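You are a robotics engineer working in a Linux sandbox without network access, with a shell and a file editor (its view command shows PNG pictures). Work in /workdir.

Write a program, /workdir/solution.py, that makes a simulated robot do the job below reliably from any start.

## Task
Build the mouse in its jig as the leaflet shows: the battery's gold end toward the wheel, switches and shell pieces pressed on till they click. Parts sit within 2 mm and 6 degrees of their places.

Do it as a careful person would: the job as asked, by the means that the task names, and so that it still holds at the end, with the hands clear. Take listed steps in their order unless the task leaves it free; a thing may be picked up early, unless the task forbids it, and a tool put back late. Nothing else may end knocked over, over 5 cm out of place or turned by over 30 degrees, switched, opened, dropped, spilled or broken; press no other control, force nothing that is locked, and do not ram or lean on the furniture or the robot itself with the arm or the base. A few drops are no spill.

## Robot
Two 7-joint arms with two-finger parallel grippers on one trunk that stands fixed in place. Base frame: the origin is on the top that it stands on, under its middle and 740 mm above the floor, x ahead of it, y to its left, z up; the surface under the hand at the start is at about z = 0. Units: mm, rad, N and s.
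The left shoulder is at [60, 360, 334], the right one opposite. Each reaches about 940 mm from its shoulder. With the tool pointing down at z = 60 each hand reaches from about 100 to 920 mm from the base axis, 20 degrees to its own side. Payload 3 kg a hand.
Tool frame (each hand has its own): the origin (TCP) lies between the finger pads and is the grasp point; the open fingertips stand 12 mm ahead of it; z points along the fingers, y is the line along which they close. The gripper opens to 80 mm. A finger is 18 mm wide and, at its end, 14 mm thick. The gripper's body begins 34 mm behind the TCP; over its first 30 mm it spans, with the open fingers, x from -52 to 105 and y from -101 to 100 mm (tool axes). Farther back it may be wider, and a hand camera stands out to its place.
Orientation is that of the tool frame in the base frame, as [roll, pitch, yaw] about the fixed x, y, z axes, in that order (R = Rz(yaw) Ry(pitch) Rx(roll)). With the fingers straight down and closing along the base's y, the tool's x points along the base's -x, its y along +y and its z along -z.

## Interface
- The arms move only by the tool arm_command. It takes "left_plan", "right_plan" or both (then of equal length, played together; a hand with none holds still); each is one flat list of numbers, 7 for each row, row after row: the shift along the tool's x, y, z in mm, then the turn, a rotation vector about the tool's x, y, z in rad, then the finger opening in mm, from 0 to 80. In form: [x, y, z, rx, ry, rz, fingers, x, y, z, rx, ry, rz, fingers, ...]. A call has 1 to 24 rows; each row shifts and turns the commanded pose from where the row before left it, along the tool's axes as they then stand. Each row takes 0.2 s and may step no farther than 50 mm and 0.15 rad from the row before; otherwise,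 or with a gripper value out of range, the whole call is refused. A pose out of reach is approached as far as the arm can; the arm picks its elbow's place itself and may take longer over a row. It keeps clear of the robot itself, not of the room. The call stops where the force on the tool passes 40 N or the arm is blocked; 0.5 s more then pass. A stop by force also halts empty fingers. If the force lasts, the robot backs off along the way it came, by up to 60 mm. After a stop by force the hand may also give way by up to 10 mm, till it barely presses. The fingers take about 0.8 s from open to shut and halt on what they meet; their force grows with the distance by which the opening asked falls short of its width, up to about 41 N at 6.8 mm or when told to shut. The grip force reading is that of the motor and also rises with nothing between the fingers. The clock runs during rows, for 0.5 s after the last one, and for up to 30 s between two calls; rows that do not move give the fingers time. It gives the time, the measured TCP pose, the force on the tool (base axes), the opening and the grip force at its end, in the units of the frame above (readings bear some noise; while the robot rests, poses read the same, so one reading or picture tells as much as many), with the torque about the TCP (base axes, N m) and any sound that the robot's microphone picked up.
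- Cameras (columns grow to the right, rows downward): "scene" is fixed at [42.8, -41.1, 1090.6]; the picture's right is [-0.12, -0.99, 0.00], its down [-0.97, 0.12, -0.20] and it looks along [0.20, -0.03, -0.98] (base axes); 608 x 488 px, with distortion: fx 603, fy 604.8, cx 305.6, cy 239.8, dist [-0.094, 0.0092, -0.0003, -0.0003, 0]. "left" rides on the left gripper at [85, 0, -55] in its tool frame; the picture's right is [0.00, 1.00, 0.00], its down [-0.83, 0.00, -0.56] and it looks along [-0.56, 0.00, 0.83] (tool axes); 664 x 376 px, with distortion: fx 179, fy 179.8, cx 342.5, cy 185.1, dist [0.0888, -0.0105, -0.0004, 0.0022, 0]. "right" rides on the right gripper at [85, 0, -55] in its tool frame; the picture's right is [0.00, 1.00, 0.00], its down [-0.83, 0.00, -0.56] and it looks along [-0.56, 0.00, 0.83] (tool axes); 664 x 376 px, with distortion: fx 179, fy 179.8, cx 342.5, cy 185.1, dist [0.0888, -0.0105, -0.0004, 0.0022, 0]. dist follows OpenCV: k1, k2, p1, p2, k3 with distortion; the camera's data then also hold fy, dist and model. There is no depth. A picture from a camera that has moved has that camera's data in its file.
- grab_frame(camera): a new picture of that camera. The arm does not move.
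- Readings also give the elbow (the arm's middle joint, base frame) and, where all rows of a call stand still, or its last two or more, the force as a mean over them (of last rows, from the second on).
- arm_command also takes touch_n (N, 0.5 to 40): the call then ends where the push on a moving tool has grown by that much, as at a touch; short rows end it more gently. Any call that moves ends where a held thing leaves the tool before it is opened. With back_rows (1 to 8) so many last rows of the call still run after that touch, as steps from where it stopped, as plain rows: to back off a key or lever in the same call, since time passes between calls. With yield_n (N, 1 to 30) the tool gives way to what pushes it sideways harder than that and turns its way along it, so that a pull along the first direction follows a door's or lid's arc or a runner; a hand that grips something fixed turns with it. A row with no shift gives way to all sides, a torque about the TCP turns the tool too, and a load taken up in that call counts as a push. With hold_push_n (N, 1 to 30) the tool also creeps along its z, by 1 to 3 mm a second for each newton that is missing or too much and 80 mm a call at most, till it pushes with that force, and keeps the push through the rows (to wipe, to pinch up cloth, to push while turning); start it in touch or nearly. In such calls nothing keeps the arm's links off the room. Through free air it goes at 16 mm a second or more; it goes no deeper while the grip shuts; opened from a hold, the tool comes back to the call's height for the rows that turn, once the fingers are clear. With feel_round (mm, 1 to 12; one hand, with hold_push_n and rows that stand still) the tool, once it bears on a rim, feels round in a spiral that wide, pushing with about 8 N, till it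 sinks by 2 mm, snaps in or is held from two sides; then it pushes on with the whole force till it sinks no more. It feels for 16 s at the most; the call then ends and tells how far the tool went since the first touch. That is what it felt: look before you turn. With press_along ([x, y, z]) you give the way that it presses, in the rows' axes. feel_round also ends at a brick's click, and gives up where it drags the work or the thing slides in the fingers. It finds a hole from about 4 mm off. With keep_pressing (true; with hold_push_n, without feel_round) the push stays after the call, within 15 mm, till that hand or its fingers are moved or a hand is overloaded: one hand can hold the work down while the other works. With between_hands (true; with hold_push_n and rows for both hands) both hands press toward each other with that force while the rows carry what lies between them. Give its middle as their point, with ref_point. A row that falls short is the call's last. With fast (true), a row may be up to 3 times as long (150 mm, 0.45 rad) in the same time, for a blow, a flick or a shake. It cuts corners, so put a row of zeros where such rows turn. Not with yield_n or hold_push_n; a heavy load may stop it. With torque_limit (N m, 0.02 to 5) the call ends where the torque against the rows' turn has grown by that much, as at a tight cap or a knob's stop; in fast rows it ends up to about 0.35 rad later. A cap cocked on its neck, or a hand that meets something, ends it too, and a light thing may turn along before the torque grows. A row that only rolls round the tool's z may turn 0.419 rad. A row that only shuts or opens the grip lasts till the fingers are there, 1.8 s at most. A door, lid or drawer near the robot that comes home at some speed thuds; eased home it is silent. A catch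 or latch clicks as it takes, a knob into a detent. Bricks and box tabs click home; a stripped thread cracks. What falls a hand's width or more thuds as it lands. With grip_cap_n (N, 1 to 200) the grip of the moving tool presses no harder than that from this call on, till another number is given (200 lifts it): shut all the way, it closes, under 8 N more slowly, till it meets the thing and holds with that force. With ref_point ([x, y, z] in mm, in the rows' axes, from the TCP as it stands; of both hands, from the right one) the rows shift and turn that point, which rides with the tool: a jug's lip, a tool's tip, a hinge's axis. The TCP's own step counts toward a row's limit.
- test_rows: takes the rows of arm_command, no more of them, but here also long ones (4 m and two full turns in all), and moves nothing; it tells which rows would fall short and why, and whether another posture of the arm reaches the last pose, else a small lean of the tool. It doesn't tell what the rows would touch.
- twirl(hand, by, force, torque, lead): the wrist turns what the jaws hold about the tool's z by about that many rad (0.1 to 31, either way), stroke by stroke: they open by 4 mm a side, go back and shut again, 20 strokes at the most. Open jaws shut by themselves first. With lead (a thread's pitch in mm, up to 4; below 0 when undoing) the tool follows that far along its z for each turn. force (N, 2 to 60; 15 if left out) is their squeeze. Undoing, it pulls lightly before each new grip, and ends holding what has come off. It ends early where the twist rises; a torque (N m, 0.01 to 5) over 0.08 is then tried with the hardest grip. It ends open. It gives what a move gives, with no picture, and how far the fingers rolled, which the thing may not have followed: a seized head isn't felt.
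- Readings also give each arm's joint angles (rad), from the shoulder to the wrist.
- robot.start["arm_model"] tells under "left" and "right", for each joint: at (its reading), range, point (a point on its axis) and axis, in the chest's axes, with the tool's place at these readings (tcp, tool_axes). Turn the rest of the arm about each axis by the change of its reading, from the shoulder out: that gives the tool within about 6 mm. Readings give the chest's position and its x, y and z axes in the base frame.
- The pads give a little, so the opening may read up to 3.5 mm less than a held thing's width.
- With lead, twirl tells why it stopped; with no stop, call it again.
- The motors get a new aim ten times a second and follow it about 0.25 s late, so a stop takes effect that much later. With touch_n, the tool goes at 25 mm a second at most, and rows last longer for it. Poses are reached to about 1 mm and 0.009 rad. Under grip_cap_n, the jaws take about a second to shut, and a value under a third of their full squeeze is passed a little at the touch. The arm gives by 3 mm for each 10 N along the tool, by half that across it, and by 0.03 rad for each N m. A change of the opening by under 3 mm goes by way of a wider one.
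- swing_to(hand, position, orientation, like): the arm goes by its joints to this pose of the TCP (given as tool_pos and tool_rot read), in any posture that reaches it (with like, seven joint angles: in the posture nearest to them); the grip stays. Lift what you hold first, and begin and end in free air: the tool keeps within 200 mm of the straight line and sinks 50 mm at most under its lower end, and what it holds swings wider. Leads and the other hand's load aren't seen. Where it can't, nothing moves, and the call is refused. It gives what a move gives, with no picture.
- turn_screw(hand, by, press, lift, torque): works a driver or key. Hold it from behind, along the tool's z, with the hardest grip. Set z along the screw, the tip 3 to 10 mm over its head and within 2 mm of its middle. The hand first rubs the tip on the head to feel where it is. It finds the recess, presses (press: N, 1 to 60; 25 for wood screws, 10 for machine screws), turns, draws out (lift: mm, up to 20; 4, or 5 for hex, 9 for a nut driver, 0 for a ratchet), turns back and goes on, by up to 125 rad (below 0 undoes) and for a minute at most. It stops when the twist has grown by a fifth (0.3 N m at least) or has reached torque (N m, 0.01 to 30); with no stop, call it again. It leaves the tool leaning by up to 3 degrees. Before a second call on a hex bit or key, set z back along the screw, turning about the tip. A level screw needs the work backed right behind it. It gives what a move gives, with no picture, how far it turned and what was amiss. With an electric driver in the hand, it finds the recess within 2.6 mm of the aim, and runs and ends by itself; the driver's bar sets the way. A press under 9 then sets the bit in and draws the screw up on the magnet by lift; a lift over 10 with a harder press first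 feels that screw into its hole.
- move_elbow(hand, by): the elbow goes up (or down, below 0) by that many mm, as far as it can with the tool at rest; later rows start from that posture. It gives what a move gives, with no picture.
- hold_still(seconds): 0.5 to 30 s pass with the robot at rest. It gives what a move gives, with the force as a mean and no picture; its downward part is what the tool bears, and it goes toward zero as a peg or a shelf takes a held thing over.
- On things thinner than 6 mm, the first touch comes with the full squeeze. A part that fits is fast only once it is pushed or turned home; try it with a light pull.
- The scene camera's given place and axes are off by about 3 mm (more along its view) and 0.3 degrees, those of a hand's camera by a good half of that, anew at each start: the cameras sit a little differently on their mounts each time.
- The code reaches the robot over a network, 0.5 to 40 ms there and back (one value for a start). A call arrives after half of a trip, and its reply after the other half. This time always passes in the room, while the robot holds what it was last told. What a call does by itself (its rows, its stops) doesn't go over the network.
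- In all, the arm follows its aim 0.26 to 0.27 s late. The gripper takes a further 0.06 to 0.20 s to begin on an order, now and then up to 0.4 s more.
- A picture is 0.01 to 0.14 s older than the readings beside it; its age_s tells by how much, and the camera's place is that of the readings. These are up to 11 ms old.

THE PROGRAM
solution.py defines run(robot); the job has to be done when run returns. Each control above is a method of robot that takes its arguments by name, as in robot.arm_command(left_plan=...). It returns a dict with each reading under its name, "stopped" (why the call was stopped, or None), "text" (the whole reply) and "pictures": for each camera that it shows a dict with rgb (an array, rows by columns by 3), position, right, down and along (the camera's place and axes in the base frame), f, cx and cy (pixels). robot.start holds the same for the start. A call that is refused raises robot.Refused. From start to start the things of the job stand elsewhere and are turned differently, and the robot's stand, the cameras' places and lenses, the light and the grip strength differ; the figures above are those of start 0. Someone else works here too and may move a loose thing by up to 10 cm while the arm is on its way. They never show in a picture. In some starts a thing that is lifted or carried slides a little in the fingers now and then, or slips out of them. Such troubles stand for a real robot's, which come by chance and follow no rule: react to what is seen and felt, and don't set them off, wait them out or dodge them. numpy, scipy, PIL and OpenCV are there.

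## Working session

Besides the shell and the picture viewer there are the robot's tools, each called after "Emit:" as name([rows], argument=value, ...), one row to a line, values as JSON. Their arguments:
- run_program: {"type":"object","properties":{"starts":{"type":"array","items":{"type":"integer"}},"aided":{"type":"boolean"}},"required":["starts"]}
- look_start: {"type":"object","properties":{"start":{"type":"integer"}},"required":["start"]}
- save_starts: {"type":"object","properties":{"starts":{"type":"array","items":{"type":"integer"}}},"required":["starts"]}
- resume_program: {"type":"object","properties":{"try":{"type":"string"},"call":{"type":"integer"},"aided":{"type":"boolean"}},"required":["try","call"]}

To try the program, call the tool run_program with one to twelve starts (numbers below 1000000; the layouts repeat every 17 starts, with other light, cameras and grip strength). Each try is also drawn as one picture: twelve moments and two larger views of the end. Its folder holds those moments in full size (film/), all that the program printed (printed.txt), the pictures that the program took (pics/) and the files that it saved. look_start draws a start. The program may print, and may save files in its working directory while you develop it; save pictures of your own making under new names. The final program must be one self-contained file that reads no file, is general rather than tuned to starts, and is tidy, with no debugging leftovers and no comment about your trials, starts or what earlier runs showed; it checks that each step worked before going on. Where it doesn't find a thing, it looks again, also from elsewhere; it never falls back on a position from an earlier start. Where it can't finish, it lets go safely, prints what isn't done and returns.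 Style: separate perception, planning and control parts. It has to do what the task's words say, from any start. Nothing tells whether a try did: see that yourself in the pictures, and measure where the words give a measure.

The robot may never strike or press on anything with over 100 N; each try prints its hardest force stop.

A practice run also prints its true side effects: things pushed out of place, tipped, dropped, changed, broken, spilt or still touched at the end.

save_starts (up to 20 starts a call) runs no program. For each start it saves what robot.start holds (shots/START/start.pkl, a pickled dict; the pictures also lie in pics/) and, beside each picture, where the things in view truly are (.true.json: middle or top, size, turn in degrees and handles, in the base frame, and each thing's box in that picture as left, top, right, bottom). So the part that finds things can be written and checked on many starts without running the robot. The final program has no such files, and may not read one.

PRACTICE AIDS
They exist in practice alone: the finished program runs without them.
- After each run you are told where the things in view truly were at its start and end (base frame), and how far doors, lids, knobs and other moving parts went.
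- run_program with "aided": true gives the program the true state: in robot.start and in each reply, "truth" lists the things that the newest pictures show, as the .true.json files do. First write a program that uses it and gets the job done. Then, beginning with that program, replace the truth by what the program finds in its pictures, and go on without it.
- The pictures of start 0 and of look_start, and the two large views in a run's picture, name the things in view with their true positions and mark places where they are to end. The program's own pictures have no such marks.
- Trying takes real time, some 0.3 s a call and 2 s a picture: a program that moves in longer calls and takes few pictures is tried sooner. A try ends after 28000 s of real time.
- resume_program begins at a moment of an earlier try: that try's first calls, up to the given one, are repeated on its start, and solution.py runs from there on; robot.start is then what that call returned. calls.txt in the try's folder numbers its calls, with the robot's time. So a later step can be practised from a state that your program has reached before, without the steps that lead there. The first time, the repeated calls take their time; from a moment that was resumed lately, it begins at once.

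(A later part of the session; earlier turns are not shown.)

```bash
cd /workdir && wc -l src/*.py && cat src/62_builder.py
```

```text
    95 src/00_head.py
    84 src/10_mesh.py
   213 src/15_parts.py
    33 src/17_hand.py
   236 src/20_view.py
    74 src/22_calib.py
   226 src/24_fit.py
   205 src/26_survey.py
   199 src/40_kin.py
   214 src/42_grasp.py
   315 src/44_plan.py
   162 src/60_arm.py
   225 src/61_scout.py
   279 src/62_builder.py
  2560 total
# =============================================================================
# CONTROL: building the mouse
# =============================================================================

class Builder:
    """Fits the parts one after the other, and makes sure of each."""

    def __init__(self, robot):
        readings = dict(robot.start)
        chest = np.array(readings["chest position"])
        room = Room([readings["arm_model"][side]["point"][0] + chest for side in ("left", "right")])
        self.arms = left, right = [Arm(robot, side, readings, room) for side in ("left", "right")]
        left.other, right.other = right, left
        self.bench = Bench(room)
        self.planner = Planner(self.bench, self.arms)
        self.scout = Scout(robot, self.arms, self.bench, self.planner)
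        self.placed = set()
        self.stumbles = 0

    def pick(self, find, approach):
        arm, tool = approach.arm, approach.path[-1]
        arm.other.park()
        arm.opening = approach.opening
        arm.follow(approach, 2)
        tool = shifted(tool, Z * max(0.3 - self.bench.finger_height(tool[None], approach.opening)[0], 0))
        picture = arm.picture()
        again = find_near(find.kind, [picture], find.pose, self.bench.scenery([find]), sway=(0, 0, 0.1), leeway=TIGHT)
        print('  again', round(again.quality, 2), round(drift(again, find, picture.pose), 2), 'cost', round(approach.cost, 1))
        if again.quality < 0.25 and not find.steady or drift(again, find, picture.pose) > 1.5:
            find.sure = False
            arm.travel(approach.path[0])
            raise Setback("it is no longer where it was seen")
        if not self.grasp(arm, tool, approach, find):
            find.sure = False
            arm.travel(*approach.path[1::-1], step=20)
            raise Setback("the fingers missed it")
        self.scout.forget(find)
        self.stumbles = 0
        arm.travel(approach.lift, approach.path[0], step=20)
        return arm

    def grasp(self, arm, tool, approach, find):
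        """Closes the fingers on a part at a tool pose close ahead, and tells whether they hold it."""
        spare = max(1.5 - self.bench.finger_height(tool[None], approach.opening)[0], 0)
        arm.travel(backed(tool, 15), rest=2)
        arm.glide(backed(tool, 12))
        arm.glide(shifted(tool, spare * Z))
        if np.linalg.norm(arm.force) > 8:
            print('  bumped', arm.force)
            arm.reach.refused.append(arm.joints)
            return False
        if spare:
            arm.move(shifted(arm.aim, Z * min(tool[2, 3] - arm.pose[2, 3], 0)), step=0.4, rest=1, touch_n=3)
        arm.set_fingers(0, GRIP)
        print('  grasp', arm.side, dstr(arm.pose, tool), 'width', arm.width, 'of', round(approach.width, 1), arm.force, round(spare, 1))
        if arm.width < EMPTY or abs(arm.width - approach.width + 1) > 2.5 and not approach.makeshift:
            find.misses += arm.width < EMPTY
            arm.reach.refused.append(arm.joints)
            arm.set_fingers(max(approach.opening, arm.width + RELEASE + 1))
            return False
        error = apply(inverse(tool), arm.pose[:3, 3]) * (1, 0, 1)
        arm.held = Find(find.kind, squared(find.kind, shifted(inverse(tool) @ find.pose, -error)), quality=1.0)
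        return True

    def find_held(self, arm, pictures):
        leeway = (2, 0.5, 2, 0.01, 0.1, 0.01) if len(pictures) > 1 else TIGHT
        find = find_near(arm.held.kind, pictures, arm.held.pose, self.bench.things(), arm.side, (4, 2, 4), (0.1, 0.4, 0.1), leeway)
        print('  held', len(pictures), dstr(find.pose, arm.held.pose, find.kind.shape.centre), round(find.evidence), round(find.quality, 2), arm.width)
        return find

    def has_slid(self, arm):
        return drift(self.find_held(arm, [arm.picture()]), arm.held, arm.camera.mount) > 1.2

    def meet(self, hold, visit, stages=None):
        visit.arm.park()
        hold.arm.swing(hold.postures[-1], hold.path[-1])
        visit.arm.follow(visit, stages)

    def inspect(self, arm):
        """Measures with both hands' cameras how the part lies in the fingers."""
        pictures = [arm.picture()]
        for _ in range(2):
            cameras = [apply(inverse(picture.hands[arm.side][1]), picture.pose[:3, 3]) for picture in pictures]
            self.meet(*needed(self.planner.inspection(arm, cameras), "it cannot be shown to the other hand"))
            pictures.append(arm.other.picture())
            arm.other.travel(backed(arm.other.aim, STAND_OFF))
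        arm.held = self.find_held(arm, pictures)

    def pass_on(self, give, take):
        giver, taker = give.arm, take.arm
        taker.opening = take.opening
        self.meet(give, take, 2)
        giver.held = self.find_held(giver, [giver.picture(), taker.picture()])
        part = Find(giver.held.kind, giver.pose @ giver.held.pose)
        if not self.grasp(taker, part.pose @ take.grasp, take, part):
            taker.travel(backed(taker.aim, 20), backed(taker.aim, STAND_OFF), step=20)
            raise Setback("the other hand missed it")
        giver.release()
        giver.travel(backed(giver.aim, 20), backed(giver.aim, STAND_OFF), step=20)
        return taker

    def lay_down(self, arm, step=None):
        lay = needed(self.planner.laying(arm, step), "it cannot be laid down")
        arm.other.park()
        arm.follow(lay, 1)
        arm.travel(shifted(lay.path[-1], 12 * Z), rest=1)
        arm.move(shifted(lay.path[-1], -8 * Z), step=0.85, touch_n=3)
        kind, place = arm.held.kind, apply(arm.pose, arm.held.centre)
        print('  laid', LOG.n, place.round(), dstr(arm.pose, lay.path[-1]), (arm.pose @ arm.held.pose)[2, :3])
        arm.release()
        arm.travel(*(backed(arm.aim, distance) for distance in (2, 6, 20)), raised(backed(arm.aim, 20)), step=15)
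        return place, kind

    def make_room(self, find):
        """Moves a part that lies awkwardly to a free spot, or else a part that is in its way."""
        near = sorted(self.bench.loose, key=lambda other: np.linalg.norm(other.centre - find.centre))
        for other in (other for other in near if np.linalg.norm(other.centre - find.centre) < 110):
            approach = self.planner.makeshift_pick(other)
            if approach and not other.sure:
                return self.scout.review(other)
            if approach:
                return self.scout.examine(*self.lay_down(self.pick(other, approach)))
        find.sure = False
        raise Setback("there is no room to grasp it")

    def take_up(self, step):
        for _ in range(6):
            find = self.scout.locate(step.kind)
            approach = self.planner.pick(find, step)
            if approach:
                return self.pick(find, approach)
            self.make_room(find)
        raise Setback("there is no room to grasp it")

    def fetch(self, step):
        """Gets the part into a hand, held so that it can be seated; gives that hand's way to the seat."""
        arm = next((arm for arm in self.arms if arm.held), None)
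        doubtful = arm is not None
        self.stumbles += doubtful
        for _ in range(7):
            arm = arm or self.take_up(step)
            if doubtful or step.kind in STEMMED or self.has_slid(arm):
                self.inspect(arm)
            known = arm.held.kind is step.kind and arm.held.quality > 0.12 and self.stumbles < 3
            approach = known and self.planner.seating(arm, step)
            if approach:
                return approach
            meeting = known and self.planner.meeting(arm, step)
            if meeting:
                arm, doubtful = self.pass_on(*meeting), True
            else:
                self.scout.examine(*self.lay_down(arm, step if known else None))
                arm, doubtful = None, False
        raise Setback("no grasp was found with which it can be seated")

    def seat(self, step, approach):
        arm = approach.arm
        goal = twin_nearest(step.kind, self.bench.goal(step), approach.path[-1] @ arm.held.pose)
        arm.other.park()
        arm.follow(approach, 1)
        arm.travel(shifted(goal, Z * (step.lead + 8)) @ inverse(arm.held.pose), rest=1)
        print('  hover', LOG.n, arm.side, pstr(inverse(arm.held.pose)))
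        if self.has_slid(arm):
            raise Setback("it slid in the fingers")
        arm.clicked = arm.other.clicked = False
        self.insert(arm, step, goal)
        if step.clicks and not step.drop and not arm.clicked:
            arm.move(shifted(goal, -6 * Z) @ inverse(arm.held.pose), step=0.7, touch_n=12)
            print('   push', dstr(arm.pose @ arm.held.pose, goal, step.foot), arm.clicked)
        self.placed.add(step)
        arm.release()
        self.lift_off(arm)

    @staticmethod
    def lift_off(arm):
        arm.travel(*(shifted(arm.aim, height * Z) for height in (1, 3, 6, 12, 20)), raised(shifted(arm.aim, 20 * Z)))

    def insert(self, arm, step, goal):
        """Lowers the part till it touches, again and again round the place, till it sinks into its seat."""
        tool, target = goal @ inverse(arm.held.pose), apply(goal, step.foot)
        hole, error = Hole(), np.zeros(3)
        for attempt in range(18):
            aim = hole.likeliest() - error
            arm.glide(shifted(tool, aim + Z * (step.lead + 1.5)))
            arm.move(shifted(tool, aim + Z * (step.drop - 1.5)), step=0.7, touch_n=min(4 + 2 * attempt, 8))
            foot = apply(arm.pose @ arm.held.pose, step.foot) - target
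            print('   poke', foot @ self.bench.base[:3, :3], arm.clicked, arm.width)
            if arm.clicked or foot[2] < max(step.lead - 2, (step.lead + step.drop) / 2):
                return
            hole.missed(foot)
            error += 0.4 * ((foot - aim) * (1, 1, 0) - error)
        raise Setback("it did not go into its seat")

    def press(self, step, height):
        """Presses a part, which stands about this far above its place, home with the shut fingers."""
        approach = needed(self.planner.pressing(step), "there is no room to press it")
        arm, tool = approach.arm, approach.path[-1]
        arm.other.park()
        arm.opening = 0.0
        arm.follow(approach, 1)
        arm.travel(shifted(tool, Z * (height + 8)), rest=2)
        arm.move(shifted(tool, -6 * Z), step=0.85, touch_n=12 if step.clicks else 6)
        print('   press', dstr(arm.pose, tool), arm.clicked, apply(inverse(self.bench.base), tool[:3, 3]))
        self.lift_off(arm)

    def fit(self, step):
        """Puts a part in its place, presses it home if need be, and makes sure that it sits there."""
        print(LOG.n, step.kind.name, dump(self), clock())
        if step not in self.placed:
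            self.seat(step, self.fetch(step))
        for pressed in range(3):
            for find in self.scout.checks(step):
                goal, clicked = Find(step.kind, self.bench.goal(step)), any(arm.clicked for arm in self.arms)
                offset, angle = np.linalg.norm(find.centre - goal.centre), separation(find.pose, goal.pose)[1]
                if find.quality > 0.3 and (clicked and offset < 3 if step.clicks else offset < 1.7 and angle < 0.1):
                    self.bench.fitted[step] = goal if step.clicks else find
                    return
                if step.clicks and find.quality > 0.5:
                    break
            if find.quality < 0.45 or offset > 6 or angle > 0.3 or pressed == 2:
                break
            self.press(step, offset)
        self.placed.remove(step)
        self.scout.last_seen = goal.centre
        raise Setback("it does not sit in its place")

    def recover(self):
        """Brings both hands into free air."""
        for arm in sorted(self.arms, key=lambda arm: arm.held is not None):
            arm.aim = arm.pose
            if arm.lost_at is not None:
                self.scout.last_seen, arm.lost_at = arm.lost_at, None
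            if separation(arm.pose, arm.other.pose)[0] < STAND_OFF:
                arm.move(backed(arm.aim, STAND_OFF), step=20)
            elif arm.pose[2, 3] < CARRY_HEIGHT - 5:
                arm.move(raised(arm.aim), step=15)

    def persist(self, job, tries):
        """Tries a job till it works; the last setback is passed on."""
        for _ in range(tries - 1):
            try:
                return job()
            except Setback as reason:
                print('!!', LOG.n, reason, LOG.setback())
                with contextlib.suppress(Setback):
                    self.recover()
        return job()

    def build(self):
        self.persist(self.scout.find_board, 3)
        self.scout.survey()
        for step in STEPS:
            self.persist(functools.partial(self.fit, step), 10)
            for earlier in self.scout.displaced():
                del self.bench.fitted[earlier]
                self.persist(functools.partial(self.fit, earlier), 10)

    def finish(self):
        """Lays down what is still held and takes the hands away."""
        self.recover()
        for arm in self.arms:
            if arm.held:
                self.lay_down(arm)
        for arm in self.arms:
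            arm.park()


def run(robot):
    builder = Builder(robot)
    try:
        builder.build()
        print("The mouse is built.")
    except (Setback, Defeat, robot.Refused) as reason:
        names = [step.kind.name for step in builder.bench.unfitted()]
        print(f"Stopped at the {names[0]}: {reason}. Not fitted: {', '.join(names)}.")
    try:
        builder.persist(builder.finish, 3)
    except (Setback, Defeat, robot.Refused) as reason:
        print(f"The hands could not be taken away: {reason}.")
```

```bash
cd /workdir && cat src/60_arm.py src/61_scout.py
```

```text
# =============================================================================
# CONTROL: moving the arms
# =============================================================================

GRIP = 25.0
EMPTY = 0.3


class Setback(Exception):
    """A step did not work; it may be tried again."""


class Defeat(Exception):
    """There is no use in trying again."""


def needed(plan, complaint):
    if plan is None:
        raise Setback(complaint)
    return plan


class Arm:
    """One arm with its gripper and camera."""

    def __init__(self, robot, side, readings, room):
        self.robot, self.side, self.readings = robot, side, readings
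        self.kin = Kinematics(readings["arm_model"][side], np.array(readings["chest position"]))
        self.reach = Reach(self.kin, room)
        self.other = None
        self.aim = self.pose
        self.opening = min(80.0, self.width)
        self.camera = HandCamera()
        self.held = self.lost_at = None
        self.clicked = False
        self.bumps = 0

    def read(self, name):
        return np.array(self.readings[f"{self.side}_{name}"], float)

    @property
    def pose(self):
        return pose(Rotation.from_euler("xyz", self.read("tool_rot")).as_matrix(), self.read("tool_pos"))

    @property
    def joints(self):
        return self.read("joint angles")

    @property
    def width(self):
        return float(self.read("grip_width"))

    @property
    def force(self):
        return self.read("contact_force")

    @property
    def balls(self):
        return self.kin.balls(self.joints)[0]

    def call(self, control, **arguments):
        reply = getattr(self.robot, control)(**arguments)
        self.readings.update(reply)
        self.clicked |= any(sound in str(reply.get("heard")) for sound in ("snap", "click"))
        self.bumps += any(word in (reply["stopped"] or "") for word in ("passed its limit", "blocked"))
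        if self.bumps > 4:
            self.bumps = 0
            raise Defeat(f"the {self.side} arm keeps meeting things")
        for arm in (self, self.other):
            if arm.held and arm.width < EMPTY:
                arm.held, arm.lost_at, self.aim = None, arm.pose[:3, 3], self.pose
                raise Setback("it slipped out of the fingers")
        return reply

    def rows(self, targets, step):
        rows, at = [], self.aim
        for target in targets:
            shift = target[:3, 3] - at[:3, 3]
            twist = turn_vector(at[:3, :3].T @ target[:3, :3])
            count = int(max(np.linalg.norm(shift) / step, np.linalg.norm(twist) / 0.14)) + 1
            for i in range(count):
                axes = at[:3, :3] @ turn(twist * i / count)
                rows.append([*(axes.T @ shift / count), *(twist / count), self.opening])
            at = target
        return rows

    def move(self, *targets, step=45.0, rest=0, **options):
        """Goes straight through the targets and returns why it stopped early, or None."""
        rows = self.rows(targets, step) + [[0] * 6 + [self.opening]] * rest
        self.aim = targets[-1].copy() if targets else self.aim
        for first in range(0, len(rows), 24):
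            plan = [float(v) for row in rows[first:first + 24] for v in row]
            reply = self.call("arm_command", **{f"{self.side}_plan": plan}, **options)
            stopped = reply["stopped"] or ("out of reach" if "out of reach" in reply["text"] else None)
            if stopped or "hold_push_n" in options or "yield_n" in options:
                self.aim = self.pose
            if stopped:
                return stopped
        return None

    def travel(self, *targets, **options):
        stopped = self.move(*targets, **options)
        if stopped:
            self.reach.refused.append(self.joints)
            raise Setback(f"the {self.side} arm stopped on its way: {stopped}")

    def set_fingers(self, opening, force=None):
        self.opening = float(np.clip(opening, 0, 80))
        self.move(rest=2, **({"grip_cap_n": force} if force else {}))

    def release(self):
        self.held = None
        self.set_fingers(self.width + RELEASE + 1)

    def swing_straight(self, joints, target):
        """Goes by the joints to a posture; where that is refused, the tool traces the same way."""
        try:
            reply = self.call("swing_to", hand=self.side, position=target[:3, 3].tolist(), like=joints.tolist(),
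                              orientation=Rotation.from_matrix(target[:3, :3]).as_euler("xyz").tolist())
        except self.robot.Refused:
            between = np.linspace(self.joints, joints, 3 + int(np.abs(joints - self.joints).max() / 0.12))[1:-1]
            self.reach.refused.append(joints)
            self.travel(*self.kin.forward(between)[0], target, rest=1)
            self.reach.refused.pop()
            return
        self.aim = self.pose if reply["stopped"] else target.copy()
        if reply["stopped"]:
            self.reach.refused.append(joints)
            raise Setback(f"the {self.side} arm stopped in a swing: {reply['stopped']}")

    def swing(self, joints, target):
        """Goes by the joints to a posture, round whatever is in the way."""
        way = self.reach.way(self.joints, joints, self.other.balls)
        if way is None:
            self.reach.refused.append(joints)
            raise Setback(f"the {self.side} arm finds no free way")
        for via in way[:-1]:
            self.swing_straight(via, self.kin.forward(via)[0][0])
        self.swing_straight(joints, target)

    def park(self):
        """Waits beside the work board, out of the other arm's way."""
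        target = pose(DOWN, self.kin.shoulder * (1, 1, 0) + (320, np.sign(self.kin.shoulder[1]) * 110, 470))
        if separation(self.pose, target)[0] > 20:
            self.swing(self.reach.postures([[target]])[0][0, 0], target)

    def follow(self, approach, stages=None):
        self.swing(approach.postures[0], approach.path[0])
        if approach.path[1:stages]:
            self.travel(*approach.path[1:stages], rest=1)

    def glide(self, target):
        """Goes a short way by the joints, which ends more exactly than a straight move."""
        self.swing_straight(self.kin.solve(target, [self.joints], 8, relax=False)[0][0], target)

    def shot(self):
        data = self.robot.grab_frame(camera=self.side)["pictures"][self.side]
        hands = {arm.side: (arm.width, arm.pose) for arm in (self, self.other)}
        return {**data, "side": self.side, "tool": self.pose, "hands": hands}

    def picture(self):
        return self.camera.picture(self.shot())
# =============================================================================
# CONTROL: looking for things
# =============================================================================

CLOSE = 105.0
FAR = 180.0
# The hand's heading and lean, and where the jig then lies in the tool frame.
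CALIBRATION_VIEWS = ((0.3, -0.3, ((55, 100, 79), (95, 0, 79), (55, -100, 79))),
                     (-1.3, 0, ((0, 0, 79), (50, 0, 137), (20, 60, 97))),
                     (-2.8, -0.3, ((55, 100, 79), (95, 0, 79), (55, -100, 79), (20, 0, 79))))


def from_above(directions):
    return 4 * (1 - directions[:, 2])


class Scout:
    """Carries the hands' cameras about and keeps the bench up to date."""

    def __init__(self, robot, arms, bench, planner):
        self.robot, self.arms, self.bench, self.planner = robot, arms, bench, planner
        self.last_seen = None
        self.mouse_pictures = []

    def clear_view(self):
        for arm in self.arms:
            high = raised(pose(DOWN, arm.pose[:3, 3]), 340)
            arm.move(high, shifted(high, X * min(450 - high[0, 3], 0)))
        for arm in sorted(self.arms, key=lambda arm: -arm.pose[1, 3] * np.sign(arm.kin.shoulder[1])):
            arm.park()

    def overviews(self):
        """Pictures of the whole table: from the scene camera, then from each hand held high."""
        data = self.robot.grab_frame(camera="scene")["pictures"]["scene"]
        yield Picture(data, stated_pose(data))
        for arm in self.arms:
            arm.travel(pose(turn(Y * 0.4) @ DOWN, arm.aim[:3, 3] * (0.95, 0.25, 0.75)))
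            picture = arm.picture()
            arm.park()
            yield picture

    def find_board(self):
        """Finds the jig, and by its pins the true places of the hands' cameras."""
        self.clear_view()
        self.bench.set_jig(needed(next((jig for jig in map(find_jig, self.overviews()) if jig is not None), None),
                                  "the jig was not found"))
        self.bench.set_jig(needed(find_jig(self.look(self.bench.jig[:3, 3], from_above, 200)), "the jig was not found"))
        for arm in self.arms:
            arm.other.park()
            if self.calibrate(arm) < 15:
                raise Setback("the jig's pins were not found")

    def calibrate(self, arm):
        shots, side = [], np.sign(arm.kin.shoulder[1])
        for heading, lean, places in CALIBRATION_VIEWS:
            rotation = turn(Z * side * heading) @ turn(Y * lean) @ DOWN
            tools = np.array([raised(pose(rotation, self.bench.jig[:3, 3] - rotation @ place), 85) for place in places])
            for tool in tools[self.planner.hand_clearance(tools) > 10]:
                approach = cheapest(self.planner.approaches(arm, [[tool]], [0], arm.other.balls))
                if approach:
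                    arm.follow(approach)
                    shots.append(arm.shot())
        jig, sightings = arm.camera.calibrate(shots, self.bench.jig)
        self.bench.set_jig(jig)
        print('  calibrated', arm.side, sightings, pstr(jig), pstr(arm.camera.error))
        return sightings

    def look(self, target, merit, distance):
        for attempt in range(4):
            approach = self.planner.viewpoint(target, distance, merit)
            try:
                if approach:
                    approach.arm.other.park()
                    approach.arm.follow(approach)
                    return approach.arm.picture()
            except Setback as e:
                print('  !!', e, approach.postures)
                approach.arm.move(shifted(approach.arm.aim, 30 * Z))
        raise Setback("no camera can be brought there")

    def look_aside(self, target, pictures, marks=None, without=()):
        """A close picture at a clear angle to the others, from where the marks are not hidden."""
        marks = np.r_[target[:2], self.bench.level(target) + 2][None] if marks is None else marks

        def cost(directions):
            angles = np.arccos(np.clip(directions @ unit([p.pose[:3, 3] - target for p in pictures]).T, -1, 1))
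            return 3 * np.square(angles - 1).sum(1) + 1.5 * self.bench.hiding(marks, directions, without)

        return self.look(target, cost, CLOSE)

    def look_twice(self, find, target):
        above = self.look(target, from_above, CLOSE)
        return [above, self.look_aside(target, [above], find.marks, [find])]

    def examine(self, place, sought=None):
        """Looks closely at a place and notes the parts that lie there."""
        pictures = [self.look(place, from_above, CLOSE)]
        ground, kinds = GroundMap(pictures[0], self.bench), dict.fromkeys(step.kind for step in self.bench.unfitted())
        for spot in itertools.islice(iter(lambda: ground.spot_at(place), None), 3):
            find = None
            for count, any_way in ((2, False), (3, False), (3, True))[:3 if spot.weight > 35 else 1]:
                if len(pictures) < count:
                    pictures.append(self.look_aside(place, pictures))
                find = max(ground.identify(spot, pictures, kinds, sought, any_way), find if any_way else None, key=merit)
                if find and find.quality > 0.72:
                    break
            print('  examined', LOG.n, place.round(), round(spot.weight), len(pictures), any_way, find and (find.kind.name, find.centre.round(1), round(float(find.quality), 2)))
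            if find is None:
                break
            find.sure = np.linalg.norm(find.centre - place) < 20
            self.bench.loose.append(find)
        return ground

    def search(self, sought, half_width, reach=np.inf):
        """Looks over the table, from where a part was last seen outward, for one kind or else for all that is missing."""
        def wanted():
            return [sought] * (not self.known(sought)) if sought else self.bench.missing()

        hunt = Hunt(self.bench, self.last_seen * (1, 1, 0), half_width, reach)
        while wanted() and len(hunt.examined) < 30:
            (promise, place), target = hunt.best_lead(wanted()), hunt.next_target()
            if target is None and (place is None or np.isfinite(reach) and promise < 0.8):
                return
            try:
                if promise > 1.2 or target is None:
                    hunt.examined.append(place)
                    hunt.add(self.examine(place, sought), place)
                else:
                    hunt.give_up(target)
                    hunt.add(GroundMap(self.look(target, from_above, FAR), self.bench), target)
            except Setback as reason:
                print('  !! search', reason)
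                continue

    def survey(self):
        """Finds all the parts. The wheel comes in a stand, where it is looked at when its turn comes."""
        self.bench.loose = [Find(WHEEL, self.bench.jig @ WHEEL_STAND)]
        self.last_seen = self.bench.jig[:3, 3]
        self.search(None, 390)

    def review(self, find):
        """Measures a loose part anew, and forgets it if it is no longer there."""
        fresh = find_near(find.kind, self.look_twice(find, find.centre), find.pose, self.bench.scenery([find]),
                          reach=(5, 5, 0), sway=(0, 0, 0.3), leeway=RESTING)
        print('  review', LOG.n, dstr(fresh.pose, find.pose, find.kind.shape.centre), round(fresh.quality, 2))
        self.forget(find)
        fresh.sure, fresh.steady = True, mismatch(find.kind, fresh.pose, find.pose) < 1.5
        fresh.misses = find.misses * fresh.steady
        if fresh.misses > 1:
            self.bench.phantoms.append(fresh)
        elif fresh.quality > (0.4 if fresh.steady else np.clip(0.8 * find.quality, 0.4, 0.6)):
            self.bench.loose.append(fresh)

    def forget(self, find):
        self.bench.loose.remove(find)
        self.last_seen = find.centre

    def known(self, kind):
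        return [find for find in self.bench.loose if find.kind is kind]

    def locate(self, kind):
        """A loose part of this kind, seen from close by."""
        searches = [lambda: self.search(kind, 560, 120), lambda: self.search_mouse(kind), lambda: self.search(kind, 390),
                    self.doubt_all, lambda: self.search(kind, 560)]
        while not self.known(kind) or not self.known(kind)[-1].sure:
            if self.known(kind):
                self.review(self.known(kind)[-1])
            elif searches:
                searches.pop(0)()
            else:
                raise Defeat("it was not found")
        return self.known(kind)[-1]

    def doubt_all(self):
        """Forgets what may have been taken for something else."""
        self.bench.loose = [find for find in self.bench.loose if find.kind not in (LENS, WEIGHT, NOSE)]
        self.bench.phantoms = []

    def search_mouse(self, kind):
        """Looks for a part that has fallen onto the mouse."""
        middle = apply(self.bench.base, DECK * Z)
        pictures = [self.look(middle, from_above, CLOSE)]
        places = [place for place in apply(self.bench.base, lattice(20, 30, 60, 0)) if has_colours(pictures[0], place + DECK * Z, kind)]
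        finds = []
        for place in sorted(places, key=lambda place: np.linalg.norm(place - self.last_seen)):
            while len(pictures) < 3:
                pictures.append(self.look_aside(middle, pictures, middle[None] + 20 * Z))
            guesses = [find_lying(kind, pictures, place + height * Z, 14, self.bench.things(), True) for height in (4, 15)]
            finds += filter(self.bench.is_possible, guesses)
            print('  in mouse', LOG.n, [(apply(inverse(self.bench.base), f.centre).round(), round(float(f.quality), 2), f in finds) for f in guesses])
            if any(find.quality > 0.8 for find in finds):
                break
        find = max((find for find in finds if find.quality > 0.5), key=merit, default=None)
        if find:
            find.sure = True
            self.bench.loose.append(find)

    def checks(self, step):
        """Finds the mouse, which has some play in the jig, and the newest part in it: from two sides, then from four."""
        part = Find(step.kind, self.bench.goal(step))
        target = (part.centre + self.bench.base[:3, 3]) / 2
        pictures = self.mouse_pictures = self.look_twice(part, target)
        for count in (2, 4):
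            while len(pictures) < count:
                pictures.append(self.look_aside(target, pictures, part.marks))
            others = [(HOLDERS, self.bench.jig), (step.kind.shape, part.pose)]
            mouse = find_near(self.bench.mouse(), pictures, self.bench.base, others, reach=(3, 3, 0), sway=(0, 0, 0.031),
                              leeway=(1, 1, 0.01, 1e-4, 1e-4, 0.03), fine=True)
            self.bench.move_base(mouse.pose)
            find = find_near(step.kind, pictures, self.bench.goal(step), self.bench.things())
            print('  base', LOG.n, pstr(inverse(self.bench.jig) @ mouse.pose), round(mouse.quality, 2), 'placed', dstr(inverse(mouse.pose) @ find.pose, inverse(mouse.pose) @ self.bench.goal(step), step.kind.shape.centre), round(find.quality, 2), truly(find))
            yield find

    def displaced(self):
        """The steps whose parts lie loosely in the mouse and, by the last check's pictures, are no longer in place."""
        steps = []
        for step, part in self.bench.fitted.items():
            if step.kind in (WHEEL, BATTERY, WEIGHT):
                things = self.bench.things([part])
                directions = unit([picture.pose[:3, 3] - part.centre for picture in self.mouse_pictures])
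                if self.bench.hiding(part.marks, directions, [part]).min() < 0.5:
                    find = find_near(step.kind, self.mouse_pictures, part.pose, things, reach=(1, 1, 0), sway=(0, 0, 0), leeway=RESTING)
                    print('   still', step.kind.name, round(find.quality, 2), dstr(find.pose, part.pose))
                    steps += [step] * bool(find.quality < 0.4 or np.linalg.norm(find.centre - part.centre) > 1.5)
        return steps
```

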